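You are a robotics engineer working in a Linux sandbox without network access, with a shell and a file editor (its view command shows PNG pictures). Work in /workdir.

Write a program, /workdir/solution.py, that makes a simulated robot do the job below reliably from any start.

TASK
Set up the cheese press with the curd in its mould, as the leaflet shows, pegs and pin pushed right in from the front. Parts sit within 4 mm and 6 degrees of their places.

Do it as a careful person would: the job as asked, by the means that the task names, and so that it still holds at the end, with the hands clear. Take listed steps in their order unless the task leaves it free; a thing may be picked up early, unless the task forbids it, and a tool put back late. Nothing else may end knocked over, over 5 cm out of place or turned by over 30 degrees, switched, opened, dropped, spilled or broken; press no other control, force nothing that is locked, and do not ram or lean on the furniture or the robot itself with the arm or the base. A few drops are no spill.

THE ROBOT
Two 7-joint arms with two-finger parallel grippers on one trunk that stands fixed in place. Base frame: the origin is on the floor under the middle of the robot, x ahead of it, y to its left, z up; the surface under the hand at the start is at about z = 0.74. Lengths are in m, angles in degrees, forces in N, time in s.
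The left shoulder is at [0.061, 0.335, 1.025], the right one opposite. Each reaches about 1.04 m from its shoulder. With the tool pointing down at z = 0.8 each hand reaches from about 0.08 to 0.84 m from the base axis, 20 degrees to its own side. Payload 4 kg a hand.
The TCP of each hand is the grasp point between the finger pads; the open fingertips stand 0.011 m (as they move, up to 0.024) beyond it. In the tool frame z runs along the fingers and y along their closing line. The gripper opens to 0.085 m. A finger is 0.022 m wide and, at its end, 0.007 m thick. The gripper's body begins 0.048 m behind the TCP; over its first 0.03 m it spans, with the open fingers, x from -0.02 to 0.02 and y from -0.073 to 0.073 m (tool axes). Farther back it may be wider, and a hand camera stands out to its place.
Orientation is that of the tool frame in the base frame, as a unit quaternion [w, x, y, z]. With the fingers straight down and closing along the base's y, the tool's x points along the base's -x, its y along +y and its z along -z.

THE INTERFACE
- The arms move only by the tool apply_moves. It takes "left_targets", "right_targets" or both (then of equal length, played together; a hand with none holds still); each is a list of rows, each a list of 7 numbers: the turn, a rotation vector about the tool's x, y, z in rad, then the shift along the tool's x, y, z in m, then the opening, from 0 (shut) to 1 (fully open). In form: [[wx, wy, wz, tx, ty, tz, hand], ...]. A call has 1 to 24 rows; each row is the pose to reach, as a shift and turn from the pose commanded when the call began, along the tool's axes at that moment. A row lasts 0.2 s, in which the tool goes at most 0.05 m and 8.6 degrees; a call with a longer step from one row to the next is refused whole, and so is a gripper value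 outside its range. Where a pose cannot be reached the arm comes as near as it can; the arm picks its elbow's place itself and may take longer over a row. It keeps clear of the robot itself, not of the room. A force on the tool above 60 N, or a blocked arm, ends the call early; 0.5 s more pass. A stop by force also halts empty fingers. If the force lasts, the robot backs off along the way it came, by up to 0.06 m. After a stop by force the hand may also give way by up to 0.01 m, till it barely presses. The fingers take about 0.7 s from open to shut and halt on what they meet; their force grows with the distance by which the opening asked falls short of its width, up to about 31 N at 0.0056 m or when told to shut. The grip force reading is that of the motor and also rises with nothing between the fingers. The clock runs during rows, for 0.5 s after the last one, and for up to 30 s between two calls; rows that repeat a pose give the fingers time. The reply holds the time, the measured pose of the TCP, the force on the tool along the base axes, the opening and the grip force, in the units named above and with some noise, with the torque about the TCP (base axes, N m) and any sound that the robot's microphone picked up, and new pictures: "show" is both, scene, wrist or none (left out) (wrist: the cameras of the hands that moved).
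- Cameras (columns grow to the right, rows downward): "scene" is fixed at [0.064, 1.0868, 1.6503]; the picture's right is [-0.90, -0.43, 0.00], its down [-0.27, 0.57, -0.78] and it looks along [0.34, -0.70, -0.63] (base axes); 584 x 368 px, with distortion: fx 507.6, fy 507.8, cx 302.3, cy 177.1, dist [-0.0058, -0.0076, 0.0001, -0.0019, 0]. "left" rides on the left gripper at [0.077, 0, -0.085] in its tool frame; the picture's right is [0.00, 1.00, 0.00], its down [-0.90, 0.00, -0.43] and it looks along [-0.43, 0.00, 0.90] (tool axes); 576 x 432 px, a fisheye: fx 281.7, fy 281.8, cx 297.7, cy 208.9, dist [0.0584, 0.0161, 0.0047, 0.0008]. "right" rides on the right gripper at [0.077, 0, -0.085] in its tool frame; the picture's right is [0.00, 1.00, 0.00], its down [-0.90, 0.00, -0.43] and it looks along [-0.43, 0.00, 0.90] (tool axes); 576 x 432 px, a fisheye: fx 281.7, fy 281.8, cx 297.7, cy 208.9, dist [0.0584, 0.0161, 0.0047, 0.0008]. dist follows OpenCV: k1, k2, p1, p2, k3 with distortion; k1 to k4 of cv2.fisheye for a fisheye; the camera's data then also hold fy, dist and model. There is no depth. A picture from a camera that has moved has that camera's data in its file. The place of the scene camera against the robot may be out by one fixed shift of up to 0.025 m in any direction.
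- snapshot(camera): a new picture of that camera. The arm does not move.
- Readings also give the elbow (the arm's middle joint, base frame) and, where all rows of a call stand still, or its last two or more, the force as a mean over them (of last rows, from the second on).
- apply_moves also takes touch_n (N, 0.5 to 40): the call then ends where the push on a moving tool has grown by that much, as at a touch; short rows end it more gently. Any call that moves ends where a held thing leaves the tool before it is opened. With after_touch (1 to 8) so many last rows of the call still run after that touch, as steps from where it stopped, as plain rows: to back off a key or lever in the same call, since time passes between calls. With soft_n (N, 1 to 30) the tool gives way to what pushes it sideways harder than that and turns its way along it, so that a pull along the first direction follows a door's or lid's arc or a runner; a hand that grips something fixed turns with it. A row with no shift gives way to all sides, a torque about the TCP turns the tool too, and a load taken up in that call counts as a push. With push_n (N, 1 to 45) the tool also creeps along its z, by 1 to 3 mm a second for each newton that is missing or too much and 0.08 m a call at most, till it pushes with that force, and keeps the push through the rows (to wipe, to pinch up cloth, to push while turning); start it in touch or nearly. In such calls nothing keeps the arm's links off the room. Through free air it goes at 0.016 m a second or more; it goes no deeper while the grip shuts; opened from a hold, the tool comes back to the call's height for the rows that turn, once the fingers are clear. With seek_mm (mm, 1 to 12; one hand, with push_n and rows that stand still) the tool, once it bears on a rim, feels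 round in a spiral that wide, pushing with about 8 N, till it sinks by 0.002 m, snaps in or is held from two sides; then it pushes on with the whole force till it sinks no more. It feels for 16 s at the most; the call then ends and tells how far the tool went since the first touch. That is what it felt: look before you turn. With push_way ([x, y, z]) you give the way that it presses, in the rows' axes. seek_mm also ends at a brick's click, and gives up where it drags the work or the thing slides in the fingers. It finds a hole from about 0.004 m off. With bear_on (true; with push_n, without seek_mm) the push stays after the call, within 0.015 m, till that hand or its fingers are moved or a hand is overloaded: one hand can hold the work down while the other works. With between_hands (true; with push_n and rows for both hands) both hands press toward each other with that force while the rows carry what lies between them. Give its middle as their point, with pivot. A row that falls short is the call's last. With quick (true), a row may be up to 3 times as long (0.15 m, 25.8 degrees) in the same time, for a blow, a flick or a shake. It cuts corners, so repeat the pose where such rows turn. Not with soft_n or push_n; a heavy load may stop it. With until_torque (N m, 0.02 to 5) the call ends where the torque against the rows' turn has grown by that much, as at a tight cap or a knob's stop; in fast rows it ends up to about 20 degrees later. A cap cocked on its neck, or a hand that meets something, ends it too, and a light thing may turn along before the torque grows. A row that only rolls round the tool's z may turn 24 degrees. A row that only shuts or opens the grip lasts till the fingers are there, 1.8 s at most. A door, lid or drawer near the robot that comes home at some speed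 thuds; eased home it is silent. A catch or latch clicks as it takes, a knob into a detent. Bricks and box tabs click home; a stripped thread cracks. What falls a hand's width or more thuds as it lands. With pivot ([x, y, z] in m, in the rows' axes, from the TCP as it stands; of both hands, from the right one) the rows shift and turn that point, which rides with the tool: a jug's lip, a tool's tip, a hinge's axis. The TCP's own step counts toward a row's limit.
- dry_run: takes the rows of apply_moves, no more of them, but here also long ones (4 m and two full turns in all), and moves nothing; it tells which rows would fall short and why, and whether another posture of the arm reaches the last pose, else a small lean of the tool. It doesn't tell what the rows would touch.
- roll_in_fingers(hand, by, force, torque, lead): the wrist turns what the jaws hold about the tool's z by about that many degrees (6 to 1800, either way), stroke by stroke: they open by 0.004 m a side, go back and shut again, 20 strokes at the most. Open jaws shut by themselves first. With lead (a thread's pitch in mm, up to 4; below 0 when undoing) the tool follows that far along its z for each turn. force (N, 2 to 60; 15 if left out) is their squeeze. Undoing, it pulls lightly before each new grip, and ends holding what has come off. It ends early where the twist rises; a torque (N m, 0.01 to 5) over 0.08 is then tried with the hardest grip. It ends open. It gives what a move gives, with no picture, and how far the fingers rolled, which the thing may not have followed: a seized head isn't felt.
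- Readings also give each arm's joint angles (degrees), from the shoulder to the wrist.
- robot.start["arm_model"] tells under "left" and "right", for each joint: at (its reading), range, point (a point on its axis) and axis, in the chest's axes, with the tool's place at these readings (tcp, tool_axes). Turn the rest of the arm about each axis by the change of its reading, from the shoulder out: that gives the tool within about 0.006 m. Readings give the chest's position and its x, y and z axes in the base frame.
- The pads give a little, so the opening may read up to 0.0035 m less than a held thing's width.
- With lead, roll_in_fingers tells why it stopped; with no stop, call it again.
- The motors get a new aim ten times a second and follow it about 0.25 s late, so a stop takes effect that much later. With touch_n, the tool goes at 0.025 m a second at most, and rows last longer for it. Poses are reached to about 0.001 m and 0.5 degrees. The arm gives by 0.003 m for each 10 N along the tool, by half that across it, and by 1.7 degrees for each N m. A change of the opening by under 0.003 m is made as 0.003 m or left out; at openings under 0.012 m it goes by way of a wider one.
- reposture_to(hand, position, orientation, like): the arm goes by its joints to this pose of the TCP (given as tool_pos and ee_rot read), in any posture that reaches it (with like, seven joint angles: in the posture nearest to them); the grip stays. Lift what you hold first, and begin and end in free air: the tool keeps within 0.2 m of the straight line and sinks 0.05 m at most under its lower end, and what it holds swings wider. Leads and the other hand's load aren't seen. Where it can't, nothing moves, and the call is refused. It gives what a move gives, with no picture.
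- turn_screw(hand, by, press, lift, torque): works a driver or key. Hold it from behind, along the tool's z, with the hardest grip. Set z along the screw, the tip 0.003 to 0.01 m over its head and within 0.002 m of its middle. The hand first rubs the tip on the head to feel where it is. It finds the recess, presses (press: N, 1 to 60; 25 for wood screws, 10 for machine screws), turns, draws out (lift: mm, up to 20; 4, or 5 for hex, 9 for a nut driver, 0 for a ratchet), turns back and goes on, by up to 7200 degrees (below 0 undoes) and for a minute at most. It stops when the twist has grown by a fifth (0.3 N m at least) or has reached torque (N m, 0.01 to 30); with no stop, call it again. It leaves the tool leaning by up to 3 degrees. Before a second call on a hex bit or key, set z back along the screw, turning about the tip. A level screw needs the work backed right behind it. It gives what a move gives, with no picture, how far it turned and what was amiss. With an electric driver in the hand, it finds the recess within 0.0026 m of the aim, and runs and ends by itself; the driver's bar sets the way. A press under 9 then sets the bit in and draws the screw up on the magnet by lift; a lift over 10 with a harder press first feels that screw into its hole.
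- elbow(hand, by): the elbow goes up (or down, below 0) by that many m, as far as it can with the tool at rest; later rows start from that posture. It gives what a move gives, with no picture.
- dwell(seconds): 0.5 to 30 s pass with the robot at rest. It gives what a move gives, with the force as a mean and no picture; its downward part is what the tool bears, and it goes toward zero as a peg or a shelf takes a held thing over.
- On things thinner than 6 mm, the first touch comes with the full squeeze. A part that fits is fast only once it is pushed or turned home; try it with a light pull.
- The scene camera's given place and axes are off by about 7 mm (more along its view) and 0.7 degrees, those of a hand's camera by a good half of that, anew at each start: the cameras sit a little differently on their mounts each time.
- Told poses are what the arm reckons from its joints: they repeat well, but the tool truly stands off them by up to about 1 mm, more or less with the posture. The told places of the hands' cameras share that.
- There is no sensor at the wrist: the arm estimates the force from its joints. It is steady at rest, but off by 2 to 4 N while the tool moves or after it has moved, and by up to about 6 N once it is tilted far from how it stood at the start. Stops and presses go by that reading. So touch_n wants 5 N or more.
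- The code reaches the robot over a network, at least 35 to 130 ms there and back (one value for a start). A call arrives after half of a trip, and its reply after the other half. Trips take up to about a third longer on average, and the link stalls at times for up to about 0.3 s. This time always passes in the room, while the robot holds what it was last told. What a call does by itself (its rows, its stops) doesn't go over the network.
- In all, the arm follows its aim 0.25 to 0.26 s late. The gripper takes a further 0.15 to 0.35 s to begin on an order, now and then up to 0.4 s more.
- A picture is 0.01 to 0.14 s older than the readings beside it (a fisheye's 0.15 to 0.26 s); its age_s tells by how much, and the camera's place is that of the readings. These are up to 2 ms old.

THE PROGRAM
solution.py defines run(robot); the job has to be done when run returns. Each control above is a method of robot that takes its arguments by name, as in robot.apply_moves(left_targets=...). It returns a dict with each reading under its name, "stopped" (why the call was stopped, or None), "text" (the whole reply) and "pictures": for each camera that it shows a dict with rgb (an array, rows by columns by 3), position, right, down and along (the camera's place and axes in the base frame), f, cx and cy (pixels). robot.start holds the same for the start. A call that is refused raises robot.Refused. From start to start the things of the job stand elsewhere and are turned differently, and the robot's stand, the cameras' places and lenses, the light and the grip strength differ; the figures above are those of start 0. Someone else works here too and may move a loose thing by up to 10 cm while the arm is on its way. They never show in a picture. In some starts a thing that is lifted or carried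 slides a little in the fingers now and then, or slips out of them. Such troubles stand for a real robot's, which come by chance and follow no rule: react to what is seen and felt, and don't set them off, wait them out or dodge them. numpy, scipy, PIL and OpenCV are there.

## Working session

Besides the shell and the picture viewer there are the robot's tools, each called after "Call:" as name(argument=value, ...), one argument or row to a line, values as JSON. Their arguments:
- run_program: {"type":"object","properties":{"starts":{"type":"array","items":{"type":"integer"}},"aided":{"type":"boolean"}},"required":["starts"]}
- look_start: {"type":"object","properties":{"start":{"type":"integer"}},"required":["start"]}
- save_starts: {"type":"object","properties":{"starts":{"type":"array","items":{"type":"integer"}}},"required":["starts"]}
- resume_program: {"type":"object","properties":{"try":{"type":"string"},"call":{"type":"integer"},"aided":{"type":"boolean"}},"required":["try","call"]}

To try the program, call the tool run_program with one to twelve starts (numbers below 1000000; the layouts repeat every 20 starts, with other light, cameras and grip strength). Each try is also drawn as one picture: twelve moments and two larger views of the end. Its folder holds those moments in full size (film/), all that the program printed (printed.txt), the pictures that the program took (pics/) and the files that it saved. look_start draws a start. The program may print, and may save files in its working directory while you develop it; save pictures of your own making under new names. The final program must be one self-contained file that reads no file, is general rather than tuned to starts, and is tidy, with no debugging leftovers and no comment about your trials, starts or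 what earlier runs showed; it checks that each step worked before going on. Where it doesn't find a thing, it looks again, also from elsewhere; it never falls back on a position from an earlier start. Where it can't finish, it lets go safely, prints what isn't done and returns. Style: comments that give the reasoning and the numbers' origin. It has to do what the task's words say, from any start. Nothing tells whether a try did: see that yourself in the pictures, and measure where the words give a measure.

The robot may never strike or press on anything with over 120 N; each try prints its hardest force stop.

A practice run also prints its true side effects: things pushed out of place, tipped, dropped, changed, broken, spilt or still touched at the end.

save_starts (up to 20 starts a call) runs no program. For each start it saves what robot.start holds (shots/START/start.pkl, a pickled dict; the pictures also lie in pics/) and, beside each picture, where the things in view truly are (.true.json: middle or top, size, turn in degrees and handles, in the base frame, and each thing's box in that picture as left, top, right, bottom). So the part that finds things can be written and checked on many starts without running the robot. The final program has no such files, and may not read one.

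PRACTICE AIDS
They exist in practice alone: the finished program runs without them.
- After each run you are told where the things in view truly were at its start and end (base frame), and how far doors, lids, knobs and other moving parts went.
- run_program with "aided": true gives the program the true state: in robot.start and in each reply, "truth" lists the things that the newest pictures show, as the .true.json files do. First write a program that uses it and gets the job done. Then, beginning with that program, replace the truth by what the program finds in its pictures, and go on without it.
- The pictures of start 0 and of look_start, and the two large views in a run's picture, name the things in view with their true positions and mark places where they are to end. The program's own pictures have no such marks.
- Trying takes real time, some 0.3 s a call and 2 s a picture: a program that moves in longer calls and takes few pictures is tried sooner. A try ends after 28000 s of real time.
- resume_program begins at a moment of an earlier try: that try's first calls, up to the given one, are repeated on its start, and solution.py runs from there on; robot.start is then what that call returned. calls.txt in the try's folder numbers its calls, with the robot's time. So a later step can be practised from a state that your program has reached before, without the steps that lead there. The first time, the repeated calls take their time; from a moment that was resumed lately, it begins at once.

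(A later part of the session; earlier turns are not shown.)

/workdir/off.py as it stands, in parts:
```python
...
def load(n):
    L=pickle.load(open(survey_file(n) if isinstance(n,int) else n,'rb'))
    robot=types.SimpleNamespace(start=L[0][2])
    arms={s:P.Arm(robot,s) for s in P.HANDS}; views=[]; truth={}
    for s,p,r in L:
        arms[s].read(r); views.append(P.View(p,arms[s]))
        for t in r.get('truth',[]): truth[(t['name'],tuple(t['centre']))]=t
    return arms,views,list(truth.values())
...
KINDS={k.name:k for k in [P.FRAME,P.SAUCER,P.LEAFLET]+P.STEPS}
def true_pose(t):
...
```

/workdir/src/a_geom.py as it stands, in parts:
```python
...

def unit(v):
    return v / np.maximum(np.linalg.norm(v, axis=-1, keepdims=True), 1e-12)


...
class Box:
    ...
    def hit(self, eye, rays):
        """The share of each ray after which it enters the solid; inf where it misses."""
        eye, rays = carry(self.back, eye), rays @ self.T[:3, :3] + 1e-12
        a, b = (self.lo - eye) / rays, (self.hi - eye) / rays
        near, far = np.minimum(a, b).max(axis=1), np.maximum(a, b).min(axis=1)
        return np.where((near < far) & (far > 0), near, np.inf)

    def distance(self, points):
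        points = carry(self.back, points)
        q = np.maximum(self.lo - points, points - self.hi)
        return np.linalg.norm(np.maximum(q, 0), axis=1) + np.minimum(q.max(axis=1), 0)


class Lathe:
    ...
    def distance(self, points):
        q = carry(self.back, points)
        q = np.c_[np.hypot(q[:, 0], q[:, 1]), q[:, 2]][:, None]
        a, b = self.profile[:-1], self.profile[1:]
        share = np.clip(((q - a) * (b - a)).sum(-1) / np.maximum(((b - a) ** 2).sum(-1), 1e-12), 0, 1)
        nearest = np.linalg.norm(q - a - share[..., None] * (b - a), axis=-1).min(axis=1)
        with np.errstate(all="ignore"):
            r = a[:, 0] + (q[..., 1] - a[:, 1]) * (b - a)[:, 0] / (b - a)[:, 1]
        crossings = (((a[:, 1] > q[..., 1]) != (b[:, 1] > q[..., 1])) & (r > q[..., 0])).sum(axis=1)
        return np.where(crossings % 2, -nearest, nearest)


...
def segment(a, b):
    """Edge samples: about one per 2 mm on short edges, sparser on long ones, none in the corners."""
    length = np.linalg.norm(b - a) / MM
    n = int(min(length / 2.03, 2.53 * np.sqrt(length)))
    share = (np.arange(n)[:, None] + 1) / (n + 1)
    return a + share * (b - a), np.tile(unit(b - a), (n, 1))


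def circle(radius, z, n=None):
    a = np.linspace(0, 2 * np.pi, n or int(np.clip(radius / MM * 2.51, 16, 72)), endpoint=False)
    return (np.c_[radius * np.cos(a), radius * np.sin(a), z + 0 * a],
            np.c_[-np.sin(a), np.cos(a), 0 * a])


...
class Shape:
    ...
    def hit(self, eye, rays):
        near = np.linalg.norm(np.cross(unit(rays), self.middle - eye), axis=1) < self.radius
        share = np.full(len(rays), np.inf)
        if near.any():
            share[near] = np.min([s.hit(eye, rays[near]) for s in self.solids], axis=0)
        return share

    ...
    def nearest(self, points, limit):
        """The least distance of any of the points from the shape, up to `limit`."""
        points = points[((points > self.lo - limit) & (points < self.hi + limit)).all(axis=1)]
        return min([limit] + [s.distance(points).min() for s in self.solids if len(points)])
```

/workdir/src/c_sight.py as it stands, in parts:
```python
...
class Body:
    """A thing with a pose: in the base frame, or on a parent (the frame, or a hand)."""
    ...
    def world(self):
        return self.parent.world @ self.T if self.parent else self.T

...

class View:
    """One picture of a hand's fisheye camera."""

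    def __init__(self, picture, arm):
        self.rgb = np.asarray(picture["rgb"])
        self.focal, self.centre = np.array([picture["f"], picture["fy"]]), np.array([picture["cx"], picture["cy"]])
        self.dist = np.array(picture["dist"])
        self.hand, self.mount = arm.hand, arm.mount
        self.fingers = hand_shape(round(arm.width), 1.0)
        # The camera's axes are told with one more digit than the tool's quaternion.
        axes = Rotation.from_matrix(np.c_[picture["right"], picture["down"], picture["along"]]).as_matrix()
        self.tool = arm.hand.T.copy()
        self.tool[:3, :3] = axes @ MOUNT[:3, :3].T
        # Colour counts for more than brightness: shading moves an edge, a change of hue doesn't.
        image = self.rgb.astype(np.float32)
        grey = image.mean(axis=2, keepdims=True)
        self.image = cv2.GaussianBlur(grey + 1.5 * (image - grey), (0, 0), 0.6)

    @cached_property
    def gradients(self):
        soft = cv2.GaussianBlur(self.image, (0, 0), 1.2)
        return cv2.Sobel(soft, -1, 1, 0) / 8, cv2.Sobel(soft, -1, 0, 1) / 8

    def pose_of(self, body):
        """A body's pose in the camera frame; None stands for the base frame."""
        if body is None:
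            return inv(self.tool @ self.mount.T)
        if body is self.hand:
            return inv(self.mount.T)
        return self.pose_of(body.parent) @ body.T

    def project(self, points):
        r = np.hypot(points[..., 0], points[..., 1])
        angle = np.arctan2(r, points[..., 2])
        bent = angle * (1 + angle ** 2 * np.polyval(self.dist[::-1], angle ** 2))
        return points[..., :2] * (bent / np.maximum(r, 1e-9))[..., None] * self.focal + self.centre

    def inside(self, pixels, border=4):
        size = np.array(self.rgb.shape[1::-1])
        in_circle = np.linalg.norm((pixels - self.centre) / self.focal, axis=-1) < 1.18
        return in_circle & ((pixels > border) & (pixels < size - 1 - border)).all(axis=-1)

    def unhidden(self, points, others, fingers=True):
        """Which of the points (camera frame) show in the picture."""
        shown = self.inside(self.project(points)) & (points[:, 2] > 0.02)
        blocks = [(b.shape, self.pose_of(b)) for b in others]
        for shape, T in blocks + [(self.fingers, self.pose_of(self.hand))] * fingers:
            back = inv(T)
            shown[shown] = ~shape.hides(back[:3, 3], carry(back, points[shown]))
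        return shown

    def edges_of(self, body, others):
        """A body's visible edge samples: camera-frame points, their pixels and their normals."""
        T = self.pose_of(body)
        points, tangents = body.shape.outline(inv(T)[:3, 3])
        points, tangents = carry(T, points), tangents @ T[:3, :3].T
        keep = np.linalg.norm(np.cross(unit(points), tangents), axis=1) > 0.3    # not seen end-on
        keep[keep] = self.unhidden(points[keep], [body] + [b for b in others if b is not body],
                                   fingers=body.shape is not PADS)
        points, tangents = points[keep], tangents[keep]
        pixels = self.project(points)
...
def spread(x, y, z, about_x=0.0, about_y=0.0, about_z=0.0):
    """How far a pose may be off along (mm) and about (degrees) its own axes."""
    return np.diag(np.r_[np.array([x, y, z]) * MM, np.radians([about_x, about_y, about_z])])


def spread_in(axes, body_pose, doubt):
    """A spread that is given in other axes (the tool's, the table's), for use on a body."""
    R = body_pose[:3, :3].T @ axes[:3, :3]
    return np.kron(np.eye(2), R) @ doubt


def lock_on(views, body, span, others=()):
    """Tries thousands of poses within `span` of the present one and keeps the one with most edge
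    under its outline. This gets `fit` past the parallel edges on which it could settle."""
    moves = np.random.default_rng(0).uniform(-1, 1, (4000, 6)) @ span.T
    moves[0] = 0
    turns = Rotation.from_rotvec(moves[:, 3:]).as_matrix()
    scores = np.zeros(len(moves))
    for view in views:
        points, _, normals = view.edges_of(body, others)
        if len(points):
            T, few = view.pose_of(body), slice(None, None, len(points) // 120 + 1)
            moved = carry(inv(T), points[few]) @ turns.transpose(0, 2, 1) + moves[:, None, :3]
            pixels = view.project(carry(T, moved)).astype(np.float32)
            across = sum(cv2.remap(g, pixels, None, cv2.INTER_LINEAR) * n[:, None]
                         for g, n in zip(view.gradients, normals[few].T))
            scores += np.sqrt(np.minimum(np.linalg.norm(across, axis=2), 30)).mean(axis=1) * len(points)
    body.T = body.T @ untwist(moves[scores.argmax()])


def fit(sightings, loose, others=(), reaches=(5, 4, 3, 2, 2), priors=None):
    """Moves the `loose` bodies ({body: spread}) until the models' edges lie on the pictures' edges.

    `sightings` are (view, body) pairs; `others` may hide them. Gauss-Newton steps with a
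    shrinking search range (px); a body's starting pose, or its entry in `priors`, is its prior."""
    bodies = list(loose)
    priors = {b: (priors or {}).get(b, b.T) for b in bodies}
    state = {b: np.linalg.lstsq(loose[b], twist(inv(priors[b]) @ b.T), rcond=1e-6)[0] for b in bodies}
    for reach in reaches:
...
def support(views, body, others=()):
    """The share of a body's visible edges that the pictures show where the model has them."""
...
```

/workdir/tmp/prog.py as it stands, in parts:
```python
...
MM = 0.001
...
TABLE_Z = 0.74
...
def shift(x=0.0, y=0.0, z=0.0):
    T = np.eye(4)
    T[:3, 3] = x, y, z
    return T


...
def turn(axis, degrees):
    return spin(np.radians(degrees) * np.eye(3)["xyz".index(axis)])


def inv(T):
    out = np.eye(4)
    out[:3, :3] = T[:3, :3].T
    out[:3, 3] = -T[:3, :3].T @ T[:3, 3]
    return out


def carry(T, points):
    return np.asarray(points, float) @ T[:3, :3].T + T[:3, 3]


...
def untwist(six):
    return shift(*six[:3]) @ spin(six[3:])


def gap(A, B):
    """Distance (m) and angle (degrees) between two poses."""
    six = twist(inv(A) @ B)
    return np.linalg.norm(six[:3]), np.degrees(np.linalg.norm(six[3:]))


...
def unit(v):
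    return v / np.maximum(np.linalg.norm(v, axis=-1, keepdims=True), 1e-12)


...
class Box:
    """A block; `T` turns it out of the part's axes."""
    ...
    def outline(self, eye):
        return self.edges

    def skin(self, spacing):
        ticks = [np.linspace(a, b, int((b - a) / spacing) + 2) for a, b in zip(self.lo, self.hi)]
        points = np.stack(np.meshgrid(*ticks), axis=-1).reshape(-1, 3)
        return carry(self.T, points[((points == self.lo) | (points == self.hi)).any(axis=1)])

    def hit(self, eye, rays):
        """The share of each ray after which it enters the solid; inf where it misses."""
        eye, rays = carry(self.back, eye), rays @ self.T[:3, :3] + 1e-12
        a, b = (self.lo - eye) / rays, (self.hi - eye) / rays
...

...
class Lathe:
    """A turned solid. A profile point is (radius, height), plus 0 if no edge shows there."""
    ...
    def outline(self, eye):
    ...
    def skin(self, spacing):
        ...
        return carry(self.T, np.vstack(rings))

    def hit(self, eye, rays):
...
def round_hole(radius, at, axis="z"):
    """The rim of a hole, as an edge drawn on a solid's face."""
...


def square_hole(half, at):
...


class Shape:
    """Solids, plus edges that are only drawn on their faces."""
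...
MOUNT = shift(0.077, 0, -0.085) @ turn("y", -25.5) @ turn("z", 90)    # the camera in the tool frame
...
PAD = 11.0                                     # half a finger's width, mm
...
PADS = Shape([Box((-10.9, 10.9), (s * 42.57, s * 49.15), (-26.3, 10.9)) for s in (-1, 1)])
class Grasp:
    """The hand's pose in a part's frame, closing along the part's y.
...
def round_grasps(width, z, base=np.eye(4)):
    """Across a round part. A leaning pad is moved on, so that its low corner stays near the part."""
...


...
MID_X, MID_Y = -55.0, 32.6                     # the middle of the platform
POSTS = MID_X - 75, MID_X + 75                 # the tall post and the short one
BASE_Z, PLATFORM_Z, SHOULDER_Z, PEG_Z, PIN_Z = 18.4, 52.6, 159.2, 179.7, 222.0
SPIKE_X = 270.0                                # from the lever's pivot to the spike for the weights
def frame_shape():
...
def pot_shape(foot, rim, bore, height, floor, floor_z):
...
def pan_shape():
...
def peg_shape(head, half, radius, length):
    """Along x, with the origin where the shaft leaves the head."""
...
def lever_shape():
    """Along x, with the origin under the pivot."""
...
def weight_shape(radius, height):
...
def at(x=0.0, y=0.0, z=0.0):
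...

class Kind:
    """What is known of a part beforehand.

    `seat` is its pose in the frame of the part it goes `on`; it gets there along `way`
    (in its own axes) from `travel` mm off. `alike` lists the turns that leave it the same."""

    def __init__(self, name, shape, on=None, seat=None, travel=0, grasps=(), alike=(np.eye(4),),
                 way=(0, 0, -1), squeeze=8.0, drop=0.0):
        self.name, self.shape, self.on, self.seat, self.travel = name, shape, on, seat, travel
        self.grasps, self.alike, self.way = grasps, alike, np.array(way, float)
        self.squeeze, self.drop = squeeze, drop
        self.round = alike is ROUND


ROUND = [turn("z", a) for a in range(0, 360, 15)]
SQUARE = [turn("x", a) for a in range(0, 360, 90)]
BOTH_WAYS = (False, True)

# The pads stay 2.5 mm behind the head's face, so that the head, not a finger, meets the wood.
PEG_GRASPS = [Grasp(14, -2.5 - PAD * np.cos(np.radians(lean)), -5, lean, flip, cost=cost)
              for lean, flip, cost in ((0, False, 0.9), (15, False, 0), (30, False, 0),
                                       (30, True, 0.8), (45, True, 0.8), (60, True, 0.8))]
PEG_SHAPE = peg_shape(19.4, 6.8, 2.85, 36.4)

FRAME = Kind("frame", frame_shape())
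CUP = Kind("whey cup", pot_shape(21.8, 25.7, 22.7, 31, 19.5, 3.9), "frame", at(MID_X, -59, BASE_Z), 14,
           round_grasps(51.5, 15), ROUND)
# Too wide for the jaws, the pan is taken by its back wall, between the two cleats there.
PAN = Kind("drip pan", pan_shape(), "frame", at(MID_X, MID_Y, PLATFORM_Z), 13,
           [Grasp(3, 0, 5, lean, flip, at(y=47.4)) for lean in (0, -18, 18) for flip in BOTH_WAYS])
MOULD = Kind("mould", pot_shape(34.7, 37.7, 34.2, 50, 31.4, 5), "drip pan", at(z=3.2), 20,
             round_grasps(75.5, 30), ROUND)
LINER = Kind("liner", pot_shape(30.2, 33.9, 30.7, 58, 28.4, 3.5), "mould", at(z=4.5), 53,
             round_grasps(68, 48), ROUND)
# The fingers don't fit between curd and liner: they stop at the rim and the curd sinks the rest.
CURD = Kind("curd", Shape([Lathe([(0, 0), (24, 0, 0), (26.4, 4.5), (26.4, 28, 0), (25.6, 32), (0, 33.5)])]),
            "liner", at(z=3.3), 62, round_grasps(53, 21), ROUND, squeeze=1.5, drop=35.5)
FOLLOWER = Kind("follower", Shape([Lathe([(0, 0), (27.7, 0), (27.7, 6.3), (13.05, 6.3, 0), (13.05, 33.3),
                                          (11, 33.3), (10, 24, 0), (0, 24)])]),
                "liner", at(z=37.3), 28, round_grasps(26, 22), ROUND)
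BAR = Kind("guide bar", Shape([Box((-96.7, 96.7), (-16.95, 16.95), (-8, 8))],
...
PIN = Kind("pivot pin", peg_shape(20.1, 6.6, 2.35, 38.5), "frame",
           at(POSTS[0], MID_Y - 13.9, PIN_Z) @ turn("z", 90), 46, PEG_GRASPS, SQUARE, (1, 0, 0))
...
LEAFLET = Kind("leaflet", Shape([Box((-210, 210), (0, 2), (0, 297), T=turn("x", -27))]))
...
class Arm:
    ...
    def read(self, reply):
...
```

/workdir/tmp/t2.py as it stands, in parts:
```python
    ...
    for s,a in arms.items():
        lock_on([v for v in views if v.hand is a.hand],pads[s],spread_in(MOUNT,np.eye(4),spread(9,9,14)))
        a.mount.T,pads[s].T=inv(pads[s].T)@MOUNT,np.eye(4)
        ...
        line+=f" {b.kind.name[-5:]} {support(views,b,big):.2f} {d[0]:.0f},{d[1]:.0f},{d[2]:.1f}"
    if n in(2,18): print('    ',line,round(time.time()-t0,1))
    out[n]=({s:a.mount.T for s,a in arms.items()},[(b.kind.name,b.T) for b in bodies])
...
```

```bash
cd /workdir; python3 - <<'EOF'
s=open('src/c_sight.py').read()
old=s[s.index("def lock_on"):s.index("def fit(sightings")]
new='''def lock_on(views, body, span, others=()):
    """Tries thousands of poses within `span` of the present one and keeps the one with most edge
    under its outline. This gets `fit` past the parallel edges on which it could settle."""
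    outlines = [(view, *view.edges_of(body, others)) for view in views]
    chance, best = np.random.default_rng(0), np.zeros((1, 6))
    for share, count in ((1, 4000), (0.2, 1200), (0.05, 400)):
        moves = np.resize(best, (count, 6)) + share * chance.uniform(-1, 1, (count, 6)) @ span.T
        moves = np.vstack([best, moves])
        turns = Rotation.from_rotvec(moves[:, 3:]).as_matrix()
        scores = np.zeros(len(moves))
        for view, points, _, normals in outlines:
            if len(points):
                T, few = view.pose_of(body), slice(None, None, len(points) // 120 + 1)
                moved = carry(inv(T), points[few]) @ turns.transpose(0, 2, 1) + moves[:, None, :3]
                pixels = view.project(carry(T, moved)).astype(np.float32)
                across = sum(cv2.remap(g, pixels, None, cv2.INTER_LINEAR) * n[:, None]
                             for g, n in zip(view.gradients, normals[few].T))
                scores += np.sqrt(np.minimum(np.linalg.norm(across, axis=2), 30)).mean(axis=1) * len(points)
        best = moves[np.argsort(-scores, kind="stable")[:count // 130]]
    body.T = body.T @ untwist(best[0])


'''
s=s.replace(old,new)
s=s.replace('''    def inside(self''','''    @cached_property
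    def rays(self):
        """The directions through a coarse grid of pixels, COARSE apart."""
        v, u = np.mgrid[:self.rgb.shape[0]:COARSE, :self.rgb.shape[1]:COARSE] + (COARSE - 1) / 2
        bent = (np.c_[u.ravel(), v.ravel()] - self.centre) / self.focal
        angles = np.linspace(0, 1.5, 100)
        radii = angles * (1 + angles ** 2 * np.polyval(self.dist[::-1], angles ** 2))
        angle = np.interp(np.linalg.norm(bent, axis=1), radii, angles)
        return np.c_[unit(bent) * np.sin(angle)[:, None], np.cos(angle)]

    def open_rays(self, others):
        """Which of the rays meet neither the fingers nor any of `others`."""
        free = self.inside(self.project(self.rays), 0)
        for shape, T in [(self.fingers, self.pose_of(self.hand))] + [(b.shape, self.pose_of(b)) for b in others]:
            free[free] = np.isinf(shape.hit(inv(T)[:3, 3], self.rays[free] @ T[:3, :3]))
        return free

    @cached_property
    def tints(self):
        """Each pixel's lightness, redness and yellowness, as logarithms against the table's grey.
        That takes out the light, the exposure and the camera's colour cast."""
        logs = np.log(cv2.GaussianBlur(self.rgb, (0, 0), 0.8).astype(np.float32) + 8)
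        camera = inv(self.pose_of(None))
        rays = self.rays @ camera[:3, :3].T
        spots = camera[:3, 3] + rays * (TABLE_Z - camera[2, 3]) / np.minimum(rays[:, 2:], -1e-6)
        on_table = self.open_rays([]) & (abs(spots[:, 0] - 0.6) < 0.33) & (abs(spots[:, 1]) < 0.6)
        axes = np.float32([[1 / 3, 1, 0], [1 / 3, -1, 1], [1 / 3, 0, -1]])
        tints = logs @ axes
        samples = tints[::COARSE, ::COARSE].reshape(-1, 3)[on_table | (on_table.sum() < 50)]
        samples = samples[::len(samples) // 400 + 1]
        # The table is the commonest colour that is nearly neutral.
        crowd = (np.linalg.norm((samples[:, None] - samples) / (0.15, 0.04, 0.04), axis=2) < 1).sum(axis=1)
        return tints - samples[(crowd * np.exp(-(samples[:, 1:] ** 2).sum(axis=1) / 0.2 ** 2)).argmax()]

    def inside(self''')
s=s.replace('''class View:''','''COARSE = 4                                     # px


class View:''')
open('src/c_sight.py','w').write(s)
t=open('tmp/t2.py').read()
t=t.replace("spread(9,9,14)","spread(13,13,20)").replace("if n in(2,18):","if 0:")
open('tmp/t2.py','w').write(t)
EOF
python3 tmp/t2.py | awk '{print $1,$2,$3,$5}' | tr '\n' ';'
cat > tmp/t5.py <<'EOF'
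from off import *
from prog import *
F=pickle.load(open('tmp/fits.pkl','rb')); D={}; tab=[]
for n,(mounts,bs) in F.items():
    arms,views,truth=load(n)
    for s in arms: arms[s].mount.T=mounts[s]
    bodies=[Body(KINDS[k].shape,T,None,KINDS[k]) for k,T in bs]
    for v in views:
        used=v.open_rays([]); tt=v.tints[1::4,1::4].reshape(-1,3)
        for b in bodies:
            p=carry(v.pose_of(b),b.shape.skin[::len(b.shape.skin)//300+1]); ok=v.unhidden(p,[o for o in bodies if o.kind in(FRAME,LEAFLET) or o is b])
            if b.kind is PIN: ok&=b.shape.skin[::len(b.shape.skin)//300+1][:,0]<0
            if ok.sum()<5: continue
            uv=np.round(v.project(p[ok])).astype(int); D.setdefault(b.kind.name,[]).append(v.tints[uv[:,1],uv[:,0]])
        G=np.c_[np.random.uniform(0.35,0.9,300),np.random.uniform(-0.55,0.55,300),np.full(300,0.74)]
        p=carry(v.pose_of(None),G); ok=v.unhidden(p,bodies); uv=np.round(v.project(p[ok])).astype(int); D.setdefault('table',[]).append(v.tints[uv[:,1],uv[:,0]])
np.set_printoptions(precision=2)
for k,L in D.items():
    A=np.vstack(L); q=np.percentile(A,[15,50,85],axis=0); m=np.array([np.median(l,0) for l in L if len(l)]); q2=np.percentile(m,[2,98],axis=0)
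    print(f'{k:13s} L',q[:,0],'r',q[:,1],'y',q[:,2],' view medians',q2.T.ravel())
EOF
echo; python3 tmp/t5.py
```

```text
0 [0.62 0.65] 0.71;1 [0.63 0.61] 0.74;2 [0.66 0.69] 0.77;4 [0.64 0.67] 0.73;5 [0.67 0.66] 0.7;6 [0.65 0.66] 0.74;7 [0.65 0.65] 0.73;8 [0.6 0.6] 0.67;10 [0.64 0.62] 0.68;12 [0.68 0.62] 0.73;13 [0.61 0.67] 0.72;15 [0.67 0.62] 0.69;16 [0.65 0.59] 0.66;18 [0.7 0.67] 0.69;
frame         L [-0.31 -0.09  0.14] r [0.13 0.19 0.22] y [0.18 0.27 0.31]  view medians [-0.29  0.09  0.16  0.21  0.23  0.3 ]
whey cup      L [-1.09 -0.51 -0.15] r [-0.44 -0.14 -0.04] y [-0.49 -0.25 -0.11]  view medians [-0.69 -0.24 -0.31 -0.05 -0.39 -0.13]
drip pan      L [-0.36 -0.02  0.4 ] r [-0.01  0.02  0.04] y [-0.    0.02  0.04]  view medians [-0.35  0.55 -0.02  0.05 -0.02  0.05]
mould         L [-0.24  0.08  0.34] r [0.   0.02 0.05] y [0.01 0.05 0.08]  view medians [-0.12  0.23 -0.    0.04  0.02  0.07]
liner         L [-0.94 -0.42 -0.11] r [0.13 0.19 0.27] y [0.5  1.   1.22]  view medians [-0.61 -0.27  0.17  0.24  0.77  1.06]
curd          L [-0.24  0.12  0.37] r [0.04 0.07 0.09] y [0.16 0.24 0.28]  view medians [-0.33  0.28  0.03  0.09  0.17  0.27]
follower      L [-0.79 -0.58 -0.35] r [0.41 0.88 1.01] y [0.04 0.12 0.16]  view medians [-0.74 -0.41  0.42  0.95  0.05  0.14]
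guide bar     L [-0.48  0.1   0.26] r [0.12 0.16 0.19] y [0.15 0.23 0.27]  view medians [-0.42  0.22  0.13  0.18  0.17  0.27]
left peg      L [-0.85 -0.56 -0.32] r [0.07 0.14 0.27] y [0.04 0.09 0.19]  view medians [-0.77 -0.36  0.09  0.2   0.04  0.13]
plunger       L [-0.24 -0.04  0.15] r [0.1  0.16 0.2 ] y [0.13 0.22 0.29]  view medians [-0.28  0.08  0.14  0.18  0.16  0.27]
lever         L [-0.7  -0.19  0.25] r [0.13 0.18 0.23] y [0.18 0.25 0.37]  view medians [-0.66  0.01  0.15  0.22  0.21  0.43]
pivot pin     L [-0.63 -0.37 -0.11] r [0.1  0.18 0.26] y [0.2  0.45 0.92]  view medians [-0.62  0.07  0.11  0.23  0.3   0.7 ]
large weight  L [-1.03 -0.74 -0.45] r [0.   0.02 0.04] y [-0.02  0.    0.02]  view medians [-0.91 -0.52 -0.01  0.04 -0.03  0.02]
small weight  L [-0.73 -0.44 -0.2 ] r [0.11 0.21 0.28] y [0.24 0.6  1.02]  view medians [-0.63 -0.09  0.11  0.23  0.29  0.75]
saucer        L [-0.28 -0.14  0.1 ] r [-0.31 -0.21 -0.06] y [0.1  0.18 0.23]  view medians [-0.4   0.02 -0.3  -0.04  0.12  0.24]
leaflet       L [-0.11  0.3   0.47] r [0.02 0.04 0.12] y [0.02 0.04 0.15]  view medians [0.03 0.45 0.02 0.06 0.03 0.08]
table         L [-0.13 -0.02  0.06] r [-0.01  0.    0.02] y [-0.01  0.01  0.02]  view medians [-0.07  0.04 -0.    0.01 -0.01  0.01]
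```

```bash
cd /workdir; python3 - <<'EOF'
s=open('src/c_sight.py').read()
s=s.replace('''        """Each pixel's lightness, redness and yellowness, as logarithms against the table's grey.
        That takes out the light, the exposure and the camera's colour cast."""''','''        """Each pixel's lightness, redness and yellowness, as logarithms against the table's grey
        (that takes out the light, the exposure and the colour cast), and the contrast round it."""''')
s=s.replace('''        return tints - samples[(crowd * np.exp(-(samples[:, 1:] ** 2).sum(axis=1) / 0.2 ** 2)).argmax()]
''','''        tints -= samples[(crowd * np.exp(-(samples[:, 1:] ** 2).sum(axis=1) / 0.2 ** 2)).argmax()]
        relief = abs(tints[..., 0] - cv2.GaussianBlur(tints[..., 0], (0, 0), 3))
        return np.dstack([tints, cv2.GaussianBlur(relief, (0, 0), 1.5)])

    def likeness(self, colour):
        """From 0 to 1 for each pixel: whether its tints lie in the colour's ranges."""
        low, high = np.float32(colour).T
        margin = np.minimum(self.tints - low, high - self.tints) / np.float32([0.15, 0.04, 0.06, 0.04])
        return np.clip(margin.min(axis=2) + 0.5, 0, 1)
''')
open('src/c_sight.py','w').write(s)

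s=open('src/b_parts.py').read()
old=s[s.index("class Kind:"):]
new='''class Kind:
    """What is known of a part beforehand.

    `seat` is its pose in the frame of the part it goes `on`; it gets there along `way`
    (in its own axes) from `travel` mm off. `alike` lists the turns that leave it the same,
    `rests` the ways in which it can lie on the table."""

    def __init__(self, name, shape, colour, on=None, seat=None, travel=0, grasps=(), alike=(np.eye(4),),
                 rests=(np.eye(4),), way=(0, 0, -1), squeeze=8.0, drop=0.0):
        self.name, self.shape, self.colour, self.on, self.seat = name, shape, colour, on, seat
        self.travel, self.grasps, self.alike, self.way = travel, grasps, alike, np.array(way, float)
        self.rests = [shift(z=-carry(T, shape.corners)[:, 2].min()) @ T for T in rests]
        self.squeeze, self.drop = squeeze, drop
        self.round = alike is ROUND


# Colours are ranges of lightness, redness, yellowness and contrast: see View.tints.
ANY, NEUTRAL = (-9, 9), (-0.05, 0.08)
WOOD = (-0.8, 0.6), (0.11, 0.28), (0.16, 0.4), ANY
BRASS = ANY, (0.06, 0.4), (0.38, 9), ANY
YELLOW = ANY, (0.08, 0.4), (0.6, 9), ANY
CREAM = (-0.35, 9), (-0.02, 0.115), (0.14, 0.4), ANY
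BROWN = (-1.3, -0.22), (0.08, 0.4), (0.02, 0.24), ANY
BLUE = ANY, (-9, 0), (-9, -0.11), ANY
RED = ANY, (0.45, 9), ANY, ANY
GREEN = ANY, (-9, -0.08), (0.07, 9), ANY
BLACK = (-9, -0.45), NEUTRAL, NEUTRAL, ANY
WHITE = (0.15, 9), NEUTRAL, (-0.03, 0.11), ANY
STEEL = ANY, NEUTRAL, NEUTRAL, (0.06, 9)       # as grey as the table: only its edges show

ROUND = [turn("z", a) for a in range(0, 360, 15)]
SQUARE = [turn("x", a) for a in range(0, 360, 90)]
BOTH_WAYS = (False, True)

# The pads stay 2.5 mm behind the head's face, so that the head, not a finger, meets the wood.
PEG_GRASPS = [Grasp(14, -2.5 - PAD * np.cos(np.radians(lean)), -5, lean, flip, cost=cost)
              for lean, flip, cost in ((0, False, 0.9), (15, False, 0), (30, False, 0),
                                       (30, True, 0.8), (45, True, 0.8), (60, True, 0.8))]
PEG_SHAPE = peg_shape(19.4, 6.8, 2.85, 36.4)

FRAME = Kind("frame", frame_shape(), WOOD)
CUP = Kind("whey cup", pot_shape(21.8, 25.7, 22.7, 31, 19.5, 3.9), BLUE, "frame", at(MID_X, -59, BASE_Z), 14,
           round_grasps(51.5, 15), ROUND)
# Too wide for the jaws, the pan is taken by its back wall, between the two cleats there.
PAN = Kind("drip pan", pan_shape(), STEEL, "frame", at(MID_X, MID_Y, PLATFORM_Z), 13,
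           [Grasp(3, 0, 5, lean, flip, at(y=47.4)) for lean in (0, -18, 18) for flip in BOTH_WAYS])
MOULD = Kind("mould", pot_shape(34.7, 37.7, 34.2, 50, 31.4, 5), WHITE, "drip pan", at(z=3.2), 20,
             round_grasps(75.5, 30), ROUND)
LINER = Kind("liner", pot_shape(30.2, 33.9, 30.7, 58, 28.4, 3.5), YELLOW, "mould", at(z=4.5), 53,
             round_grasps(68, 48), ROUND)
# The fingers don't fit between curd and liner: they stop at the rim and the curd sinks the rest.
CURD = Kind("curd", Shape([Lathe([(0, 0), (24, 0, 0), (26.4, 4.5), (26.4, 28, 0), (25.6, 32), (0, 33.5)])]), CREAM,
            "liner", at(z=3.3), 62, round_grasps(53, 21), ROUND, squeeze=1.5, drop=35.5)
FOLLOWER = Kind("follower", Shape([Lathe([(0, 0), (27.7, 0), (27.7, 6.3), (13.05, 6.3, 0), (13.05, 33.3),
                                          (11, 33.3), (10, 24, 0), (0, 24)])]), RED,
                "liner", at(z=37.3), 28, round_grasps(26, 22), ROUND)
BAR = Kind("guide bar", Shape([Box((-96.7, 96.7), (-16.95, 16.95), (-8, 8))],
                              [hole for z in (-8, 8) for hole in (round_hole(8.65, (0, 0, z)),
                                                                  square_hole(7.6, (-75, 0, z)),
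                                                                  square_hole(7.6, (75, 0, z)))]), WOOD,
           "frame", at(MID_X, MID_Y, SHOULDER_Z + 8), 84,
           [Grasp(34, 0, -5.5, lean) for lean in (0, -18, 18, -35)],
           [turn("z", a) @ turn("x", b) for a in (0, 180) for b in (0, 180)])
# A peg is home when its head meets the guide bar's front.
PEGS = [Kind(name, PEG_SHAPE, BROWN, "frame", at(x, MID_Y - 17.2, PEG_Z) @ turn("z", 90), 34,
             PEG_GRASPS, SQUARE, way=(1, 0, 0)) for name, x in zip(("left peg", "right peg"), POSTS)]
PLUNGER = Kind("plunger", Shape([Lathe([(0, 0), (6.6, 0), (8, 2.3, 0), (8, 69.4, 0), (14.95, 69.4), (14.95, 82),
                                        (0, 82)])]), WOOD,
               "guide bar", at(z=-40), 55, round_grasps(30, 66), ROUND, [turn("x", 180)])
LEVER = Kind("lever", lever_shape(), WOOD, "frame", at(POSTS[0], MID_Y, PIN_Z - 9.7), 30,
             [Grasp(15, 105, 3, lean, flip, cost=1.5 * flip) for lean in (0, -18, 18, -35) for flip in BOTH_WAYS])
PIN = Kind("pivot pin", peg_shape(20.1, 6.6, 2.35, 38.5), BRASS, "frame",
           at(POSTS[0], MID_Y - 13.9, PIN_Z) @ turn("z", 90), 46, PEG_GRASPS, SQUARE, way=(1, 0, 0))
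LARGE = Kind("large weight", weight_shape(23.6, 15.5), BLACK, "lever", at(SPIKE_X, 0, 22.3), 48,
             round_grasps(47.5, 2.5), ROUND)
SMALL = Kind("small weight", weight_shape(16.6, 13.5), BRASS, "lever", at(SPIKE_X, 0, 38.3), 32,
             round_grasps(33.5, 2.5), ROUND)
STEPS = [CUP, PAN, MOULD, LINER, CURD, FOLLOWER, BAR, *PEGS, PLUNGER, LEVER, PIN, LARGE, SMALL]

# Things that are only in the way. The leaflet is an A3 sheet that leans back by 27 degrees.
SAUCER = Kind("saucer", Shape([Lathe([(0, 0), (30, 0, 0), (42.7, 8.5), (30, 4, 0), (0, 4)])]), GREEN, alike=ROUND)
LEAFLET = Kind("leaflet", Shape([Box((-210, 210), (0, 2), (0, 297), T=turn("x", -27))]), WHITE)
'''
s=s.replace(old,new); open('src/b_parts.py','w').write(s)
EOF
cat > src/d_find.py <<'EOF'


# ---------------------------------------------------------------- finding things on the table

TABLE_AREA = np.array([(0.14, -0.78), (1.0, 0.78)])    # corners (x, y) of the area that is searched


def guesses(views, kind, rest, others, area, count):
    """Likely poses of a part that lies on the table in a given way.

    The pictures' likeness to its colour is mapped onto level planes, and the part's slices
    at these heights are matched against the maps at every turn."""
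    skin = carry(rest, kind.shape.skin)
    middle = np.r_[(skin[:, :2].min(axis=0) + skin[:, :2].max(axis=0)) / 2, 0]
    skin = skin - middle
    cell = np.clip(np.ptp(skin[:, :2], axis=0).min() / 8, 2 * MM, 5 * MM)
    xs, ys = np.meshgrid(*[np.arange(low, high, cell) for low, high in area.T], indexing="ij")
    masks = [cv2.resize(view.open_rays(others).astype(np.float32).reshape(-1, view.rgb.shape[1] // COARSE),
                        view.rgb.shape[1::-1]) for view in views]
    images = [np.dstack([view.likeness(kind.colour) * mask, mask]) for view, mask in zip(views, masks)]
    levels = (skin[:, 2] + MM) // (36 * MM)
    slices = [skin[levels == level] for level in np.unique(levels)]
    maps = []
    for points in slices:
        plane = np.dstack([xs, ys, np.full(xs.shape, TABLE_Z + points[:, 2].mean())])
        total = sum(cv2.remap(image, view.project(carry(view.pose_of(None), plane)).astype(np.float32), None,
                              cv2.INTER_LINEAR) for view, image in zip(views, images))
        maps.append(total[..., 0] / (total[..., 1] + 0.2))

    half = int(np.linalg.norm(skin[:, :2], axis=1).max() / cell) + 6
    bins = (np.arange(-half, half + 2) - 0.5) * cell
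    upright = kind.round and abs(rest[2, 2]) > 0.99
    peaks = []
    for yaw in [0] if upright else range(0, 360, 5 if half > 25 else 10):
        score = 0
        for k, (points, likeness) in enumerate(zip(slices, maps)):
            kernel = np.histogram2d(*carry(turn("z", yaw), points)[:, :2].T, bins)[0].astype(np.float32) / len(skin)
            if k == 0:                                 # round its foot, the colour has to end
                solid = cv2.dilate((kernel > 0).astype(np.float32), np.ones((3, 3)))
                ring = cv2.dilate(solid, np.ones((7, 7))) - solid
                kernel -= 0.7 * kernel.sum() * ring / ring.sum()
            score = score + cv2.filter2D(likeness, -1, kernel, borderType=cv2.BORDER_CONSTANT)
        tops = np.flatnonzero((score == cv2.dilate(score, np.ones((7, 7)))) & (score > 0.04))
        peaks += [(score.flat[i], xs.flat[i], ys.flat[i], yaw) for i in tops[np.argsort(-score.flat[tops])[:count]]]
    kept = []
    for score, x, y, yaw in sorted(peaks, reverse=True):
        if all(np.hypot(x - a, y - b) > 5 * cell or abs((yaw - c + 180) % 360 - 180) > 25 for _, a, b, c in kept):
            kept.append((score, x, y, yaw))
            if len(kept) == count:
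                break
    return [shift(x, y, TABLE_Z) @ turn("z", yaw) @ shift(*-middle) @ rest
            for score, x, y, yaw in kept if score > 0.4 * kept[0][0]]


def paint(views, body, others):
    """The share of a body's visible surface that has its colour."""
    skin, values = body.shape.skin[::len(body.shape.skin) // 200 + 1], [np.zeros(3)]
    for view in views:
        points = carry(view.pose_of(body), skin)
        u, v = view.project(points[view.unhidden(points, [body, *others])]).round().astype(int).T
        values.append(view.likeness(body.kind.colour, (v, u)))
    return np.concatenate(values).mean()


def on_table(body, slide, turning, lift=0.0):
    """The spread of a thing that rests on the table (mm, degrees, mm)."""
    upright = body.kind.round and abs(body.world[2, 2]) > 0.99
    return spread_in(np.eye(4), body.world, spread(slide, slide, lift, 0, 0, 0 if upright else turning))


def candidates(views, kind, others, area=TABLE_AREA, rests=None):
    """The best poses for a part, fitted to the edges, each with its edge support and its paint."""
    found = []
    for rest in rests or kind.rests[:1]:
        for T in guesses(views, kind, rest, others, area, 3 if kind.round else 6):
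            body = Body(kind.shape, T, None, kind)
            centre = carry(T, kind.shape.middle)
            seen = [v for v in views if v.unhidden(carry(v.pose_of(body), kind.shape.corners), others).mean() > 0.3]
            seen = sorted(seen, key=lambda v: np.linalg.norm(carry(v.pose_of(None), centre)))[:5]
            size = kind.shape.radius / MM
            lock_on(seen, body, on_table(body, 7 + size / 12, min(25, 1200 / size)), others)
            fit([(v, body) for v in seen], {body: on_table(body, 3, 3, 3 if kind is CURD else 0.5)}, others, (4, 3, 2, 2))
            found.append((support(seen, body, others), paint(seen, body, others), body))
    return sorted(found, key=lambda f: -f[0] * np.sqrt(f[1]))
EOF
python3 - <<'EOF'
s=open('/workdir/src/c_sight.py').read()
s=s.replace('''    def likeness(self, colour):
        """From 0 to 1 for each pixel: whether its tints lie in the colour's ranges."""
        low, high = np.float32(colour).T
        margin = np.minimum(self.tints - low, high - self.tints) / np.float32([0.15, 0.04, 0.06, 0.04])
        return np.clip(margin.min(axis=2) + 0.5, 0, 1)
''','''    def likeness(self, colour, where=slice(None)):
        """From 0 to 1 for each pixel: whether its tints lie in the colour's ranges."""
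        (low, high), tints = np.float32(colour).T, self.tints[where]
        margin = np.minimum(tints - low, high - tints) / np.float32([0.15, 0.04, 0.06, 0.04])
        return np.clip(margin.min(axis=-1) + 0.5, 0, 1)
''')
open('/workdir/src/c_sight.py','w').write(s)
EOF
cat > tmp/t6.py <<'EOF'
from off import *
from prog import *
ORDER=[FRAME,LEAFLET,LEVER,BAR,LINER,CUP,FOLLOWER,CURD,SAUCER,MOULD,LARGE,PAN,PLUNGER,SMALL,PIN,*PEGS]
out={}
for n in map(int,sys.argv[1:]):
    t0=time.time()
    arms,views,truth=load(n); tp=[true_pose(t) for t in truth]
    pads={s:Body(PADS,parent=a.hand) for s,a in arms.items()}
    ps=[(v,pads[s]) for v in views for s in arms if v.hand is arms[s].hand]
    for s,a in arms.items():
        lock_on([v for v in views if v.hand is a.hand],pads[s],spread_in(MOUNT,np.eye(4),spread(13,13,20)))
        a.mount.T,pads[s].T=inv(pads[s].T)@MOUNT,np.eye(4)
    ms={a.mount:spread(4,4,6,0.5,0.5,0.5) for a in arms.values()}; pri={m:MOUNT for m in ms}
    fit(ps,ms,priors=pri); known=[]; line=f'{n:2d}'
    for k in ORDER:
        t1=time.time(); c=candidates(views,k,known)
        if not c: line+=f' {k.name} NONE'; continue
        b=c[0][2]
        if k is FRAME: fit(ps+[(v,b) for v in views],{**ms,b:spread(20,20,1,0,0,5)},priors=pri)
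        known.append(b); m=carry(b.T,k.shape.middle)
        err=min([max(np.linalg.norm(carry(T,k.shape.middle)-m)*1e3,0 if k.round else min(gap(b.T@s,T)[1] for s in k.alike)) for kk,T in tp if kk.shape is k.shape] or [0])
        alt=[x for x in c[1:] if np.linalg.norm(carry(x[2].T,k.shape.middle)-m)>0.006 or (not k.round and min(gap(b.T@s,x[2].T)[1] for s in k.alike)>8)]
        line+=f" {k.name.split()[-1][:4] if k not in(LARGE,SMALL) else k.name[:3]} {c[0][0]*100:.0f},{c[0][1]*100:.0f}"+(f"/{alt[0][0]*100:.0f},{alt[0][1]*100:.0f}" if alt else '')+(f" ERR{err:.0f}" if err>3.5 else '')
    print(line,f'{time.time()-t0:.0f}s',flush=True)
    pickle.dump(({s:a.mount.T for s,a in arms.items()},[(b.kind.name,b.T) for b in known]),open(f'tmp/world{n}.pkl','wb'))
EOF
export OMP_NUM_THREADS=1 OPENBLAS_NUM_THREADS=1; python3 tmp/t6.py 0 8
```

```text
 0 fram 69,91/26,90 leaf 30,81/29,70 ERR515 leve 75,62/46,52 bar 81,74/52,77 line 78,79 cup 65,84 foll 70,82 curd 83,75 sauc 69,89 moul 17,67/10,93 ERR339 lar 82,82/10,78 pan 65,61/55,64 plun 73,75/32,58 sma 78,61/29,39 pin 71,40/50,40 peg 83,76/82,75 peg 83,76/82,75 40s
 8 fram 65,93/23,89 leaf 42,84/42,83 ERR473 leve 70,57/42,56 bar 76,38/50,46 line 72,79 cup 49,70 foll 72,84 curd 83,87 sauc 64,84 moul 15,86/8,94 ERR1162 lar 80,78/18,62 pan 57,68/46,67 plun 73,71/30,59 sma 74,75 pin 67,38/58,45 peg 77,80/78,75 peg 78,75/75,79 37s
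```

```bash
cd /workdir; sed -i 's/^WHITE = .*/WHITE = (0.1, 9), NEUTRAL, (-0.03, 0.11), (0.04, 9)    # unlike the wall, it has detail/' src/b_parts.py; export OMP_NUM_THREADS=1 OPENBLAS_NUM_THREADS=1; python3 -m cProfile -o tmp/prof tmp/t6.py 0; python3 -c "
import pstats; pstats.Stats('tmp/prof').sort_stats('tottime').print_stats(12)" | cut -c1-150 | tail -16
```

```text
 0 fram 69,91/26,90 leaf 72,43/25,51 leve 75,62/46,52 bar 81,74/52,77 line 78,79 cup 65,84 foll 70,82 curd 83,75 sauc 69,89 moul 65,43/7,20 lar 82,82/10,78 pan 65,61/55,64 plun 73,75/26,28 sma 78,61/29,39 pin 71,40/50,40 peg 83,76/82,75 peg 83,76/82,75 40s

   ncalls  tottime  percall  cumtime  percall filename:lineno(function)
   251937   10.381    0.000   10.381    0.000 {method 'reduce' of 'numpy.ufunc' objects}
    10885    5.885    0.001    6.593    0.001 /workdir/tmp/prog.py:509(project)
     1453    4.733    0.003    4.733    0.003 {filter2D}
       63    2.158    0.034   15.324    0.243 /workdir/tmp/prog.py:614(lock_on)
   100672    2.054    0.000    2.074    0.000 /workdir/tmp/prog.py:39(carry)
     6131    1.993    0.000    1.993    0.000 {remap}
    60432    1.700    0.000    7.304    0.000 /workdir/tmp/prog.py:103(hit)
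     2349    1.525    0.001    2.690    0.001 /workdir/tmp/prog.py:629(<genexpr>)
    23805    1.106    0.000   11.717    0.000 /workdir/tmp/prog.py:223(hit)
     6448    0.895    0.000    0.963    0.000 /workdir/tmp/prog.py:145(hit)
      421    0.591    0.001    2.741    0.007 /workdir/tmp/prog.py:551(likeness)
```

```bash
cd /workdir; python3 - <<'EOF'
s=open('src/a_geom.py').read()
s=s.replace('''def unit(v):
    return v / np.maximum(np.linalg.norm(v, axis=-1, keepdims=True), 1e-12)
''','''def length(v):
    return np.sqrt(np.einsum("...i,...i", v, v))


def unit(v):
    return v / np.maximum(length(v), 1e-12)[..., None]


def within(points, low, high):
    return np.logical_and.reduce([(points[..., k] > low[k]) & (points[..., k] < high[k]) for k in range(len(low))])
''')
s=s.replace('''        eye, rays = carry(self.back, eye), rays @ self.T[:3, :3] + 1e-12
        a, b = (self.lo - eye) / rays, (self.hi - eye) / rays
        near, far = np.minimum(a, b).max(axis=1), np.maximum(a, b).min(axis=1)
''','''        eye, rays = carry(self.back, eye), self.back[:3, :3] @ rays.T + 1e-12
        a, b = (self.lo - eye)[:, None] / rays, (self.hi - eye)[:, None] / rays
        near, far = np.minimum(a, b).max(axis=0), np.maximum(a, b).min(axis=0)
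''')
s=s.replace('''        points = carry(self.back, points)
        q = np.maximum(self.lo - points, points - self.hi)
        return np.linalg.norm(np.maximum(q, 0), axis=1) + np.minimum(q.max(axis=1), 0)
''','''        points = carry(self.back, points)
        return length(np.maximum(np.maximum(self.lo - points, points - self.hi), 0))
''')
s=s.replace("nearest = np.linalg.norm(q - a - share[..., None] * (b - a), axis=-1).min(axis=1)","nearest = length(q - a - share[..., None] * (b - a)).min(axis=1)")
s=s.replace("return np.where(crossings % 2, -nearest, nearest)","return np.where(crossings % 2, 0, nearest)")
s=s.replace('''    length = np.linalg.norm(b - a) / MM
    n = int(min(length / 2.03, 2.53 * np.sqrt(length)))''','''    n = int(min(length(b - a) / (2 * MM), 2.5 * np.sqrt(length(b - a) / MM)))''')
s=s.replace("radius / MM * 2.51","radius / MM * 2.5")
s=s.replace('''        near = np.linalg.norm(np.cross(unit(rays), self.middle - eye), axis=1) < self.radius
''','''        near = length(self.middle - eye) ** 2 - (unit(rays) @ (self.middle - eye)) ** 2 < self.radius ** 2
''')
s=s.replace("share[near] = np.min([s.hit(eye, rays[near]) for s in self.solids], axis=0)","rays = rays[near]\n            share[near] = np.min([s.hit(eye, rays) for s in self.solids], axis=0)")
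s=s.replace("points = points[((points > self.lo - limit) & (points < self.hi + limit)).all(axis=1)]","points = points[within(points, self.lo - limit, self.hi + limit)]")
import re
s=re.sub(r"np\.linalg\.norm\(([^()]*(?:\([^()]*\)[^()]*)*?)(, axis=-?1)?\)",r"length(\1)",s)
open('src/a_geom.py','w').write(s)
s=open('src/c_sight.py').read()
s=s.replace('''        r = np.hypot(points[..., 0], points[..., 1])
        angle = np.arctan2(r, points[..., 2])
        bent = angle * (1 + angle ** 2 * np.polyval(self.dist[::-1], angle ** 2))
        return points[..., :2] * (bent / np.maximum(r, 1e-9))[..., None] * self.focal + self.centre
''','''        x, y, z = np.moveaxis(points, -1, 0)
        r = np.sqrt(x * x + y * y) + 1e-9
        scale = self.bend(np.arctan2(r, z)) / r
        return np.stack([x * scale * self.focal[0] + self.centre[0], y * scale * self.focal[1] + self.centre[1]], -1)
''')
s=s.replace('''    def project(self''','''    def bend(self, angle):
        """OpenCV's fisheye law: the radius in the picture for an angle off the axis."""
        (k1, k2, k3, k4), square = self.dist, angle * angle
        return angle * (1 + square * (k1 + square * (k2 + square * (k3 + square * k4))))

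    def project(self''')
s=s.replace('''        self.focal, self.centre = np.array([picture["f"], picture["fy"]]), np.array([picture["cx"], picture["cy"]])
        self.dist = np.array(picture["dist"])
''','''        self.focal, self.centre = np.float32([[picture["f"], picture["fy"]], [picture["cx"], picture["cy"]]])
        self.dist = np.float32(picture["dist"])
''')
s=s.replace('''        radii = angles * (1 + angles ** 2 * np.polyval(self.dist[::-1], angles ** 2))
        angle = np.interp(np.linalg.norm(bent, axis=1), radii, angles)''','''        angle = np.interp(length(bent), self.bend(angles), angles)''')
s=s.replace("return np.dstack([tints, cv2.GaussianBlur(relief, (0, 0), 1.5)])","return [*cv2.split(tints), cv2.GaussianBlur(relief, (0, 0), 1.5)]")
s=s.replace('''        (low, high), tints = np.float32(colour).T, self.tints[where]
        margin = np.minimum(tints - low, high - tints) / np.float32([0.15, 0.04, 0.06, 0.04])
        return np.clip(margin.min(axis=-1) + 0.5, 0, 1)
''','''        margins = [np.minimum(tint[where] - low, high - tint[where]) / softness
                   for tint, (low, high), softness in zip(self.tints, colour, (0.15, 0.04, 0.06, 0.04))]
        return np.clip(np.min(margins, axis=0) + 0.5, 0, 1)
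''')
s=s.replace("return in_circle & ((pixels > border) & (pixels < size - 1 - border)).all(axis=-1)","return in_circle & within(pixels, (border, border), size - 1 - border)")
s=s.replace('''                moved = carry(inv(T), points[few]) @ turns.transpose(0, 2, 1) + moves[:, None, :3]
                pixels = view.project(carry(T, moved)).astype(np.float32)
''','''                moved = (np.float32(T[:3, :3] @ turns) @ np.float32(carry(inv(T), points[few]).T)
                         + np.float32(carry(T, moves[:, :3]))[..., None])
                pixels = view.project(moved.transpose(0, 2, 1))
''')
s=s.replace("for g, n in zip(view.gradients, normals[few].T))","for g, n in zip(view.gradients, np.float32(normals[few].T)))")
s=re.sub(r"np\.linalg\.norm\(([^()]*(?:\([^()]*(?:\([^()]*\)[^()]*)*\)[^()]*)*?)(, axis=-?[12])?\)",r"length(\1)",s)
open('src/c_sight.py','w').write(s)
for f in ('src/d_find.py','src/e_arm.py'):
    s=open(f).read()
    s=re.sub(r"np\.linalg\.norm\(([^()]*(?:\([^()]*(?:\([^()]*\)[^()]*)*\)[^()]*)*?)(, axis=-?[12])?\)",r"length(\1)",s)
    s=s.replace("view.project(carry(view.pose_of(None), plane)).astype(np.float32)","view.project(np.float32(carry(view.pose_of(None), plane)))")
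    open(f,'w').write(s)
EOF
grep -n "linalg.norm" src/*.py; export OMP_NUM_THREADS=1 OPENBLAS_NUM_THREADS=1; (python3 tmp/t6.py 0 1 2 3 4 5 6 7 8 9 > tmp/o1.txt 2>&1 & python3 tmp/t6.py 10 11 12 13 14 15 16 17 18 19 > tmp/o2.txt 2>&1; wait); cat tmp/o1.txt tmp/o2.txt
```

```text
Traceback (most recent call last):
  File "/workdir/tmp/t6.py", line 1, in <module>
    from off import *
  File "/workdir/off.py", line 8, in <module>
    import prog as P
  File "/workdir/tmp/prog.py", line 290, in <module>
    PADS = Shape([Box((-10.9, 10.9), (s * 42.57, s * 49.15), (-26.3, 10.9)) for s in (-1, 1)])
  File "/workdir/tmp/prog.py", line 220, in __init__
    self.radius = length(self.corners - self.middle, axis=1).max() + MM
                  ~~~~~~^^^^^^^^^^^^^^^^^^^^^^^^^^^^^^^^^^^^
TypeError: length() got an unexpected keyword argument 'axis'
Traceback (most recent call last):
  File "/workdir/tmp/t6.py", line 1, in <module>
    from off import *
  File "/workdir/off.py", line 8, in <module>
    import prog as P
  File "/workdir/tmp/prog.py", line 290, in <module>
    PADS = Shape([Box((-10.9, 10.9), (s * 42.57, s * 49.15), (-26.3, 10.9)) for s in (-1, 1)])
  File "/workdir/tmp/prog.py", line 220, in __init__
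    self.radius = length(self.corners - self.middle, axis=1).max() + MM
                  ~~~~~~^^^^^^^^^^^^^^^^^^^^^^^^^^^^^^^^^^^^
TypeError: length() got an unexpected keyword argument 'axis'
```

```bash
cd /workdir; sed -i -E '/length\(/ s/, axis=-?[12]\)(\.max\(\) \+ MM)/)\1/' src/a_geom.py; grep -n "length(.*axis" src/*.py
```

```text
src/a_geom.py:177:        nearest = length(q - a - share[..., None] * (b - a)).min(axis=1)
src/a_geom.py:239:        return self.hit(eye, rays) < 1 - 0.6 * MM / length(rays, axis=1)
src/c_sight.py:98:        crowd = (length((samples[:, None] - samples) / (0.15, 0.04, 0.04), axis=2) < 1).sum(axis=1)
src/c_sight.py:111:        in_circle = length((pixels - self.centre) / self.focal, axis=-1) < 1.18
src/c_sight.py:128:        keep = length(np.cross(unit(points), tangents), axis=1) > 0.3    # not seen end-on
src/c_sight.py:144:        slope = length(profile[:, 2:] - profile[:, :-2], axis=2) / (3 * np.sqrt(3))
src/c_sight.py:184:                scores += np.sqrt(np.minimum(length(across, axis=2), 30)).mean(axis=1) * len(points)
src/d_find.py:30:    half = int(length(skin[:, :2], axis=1).max() / cell) + 6
```

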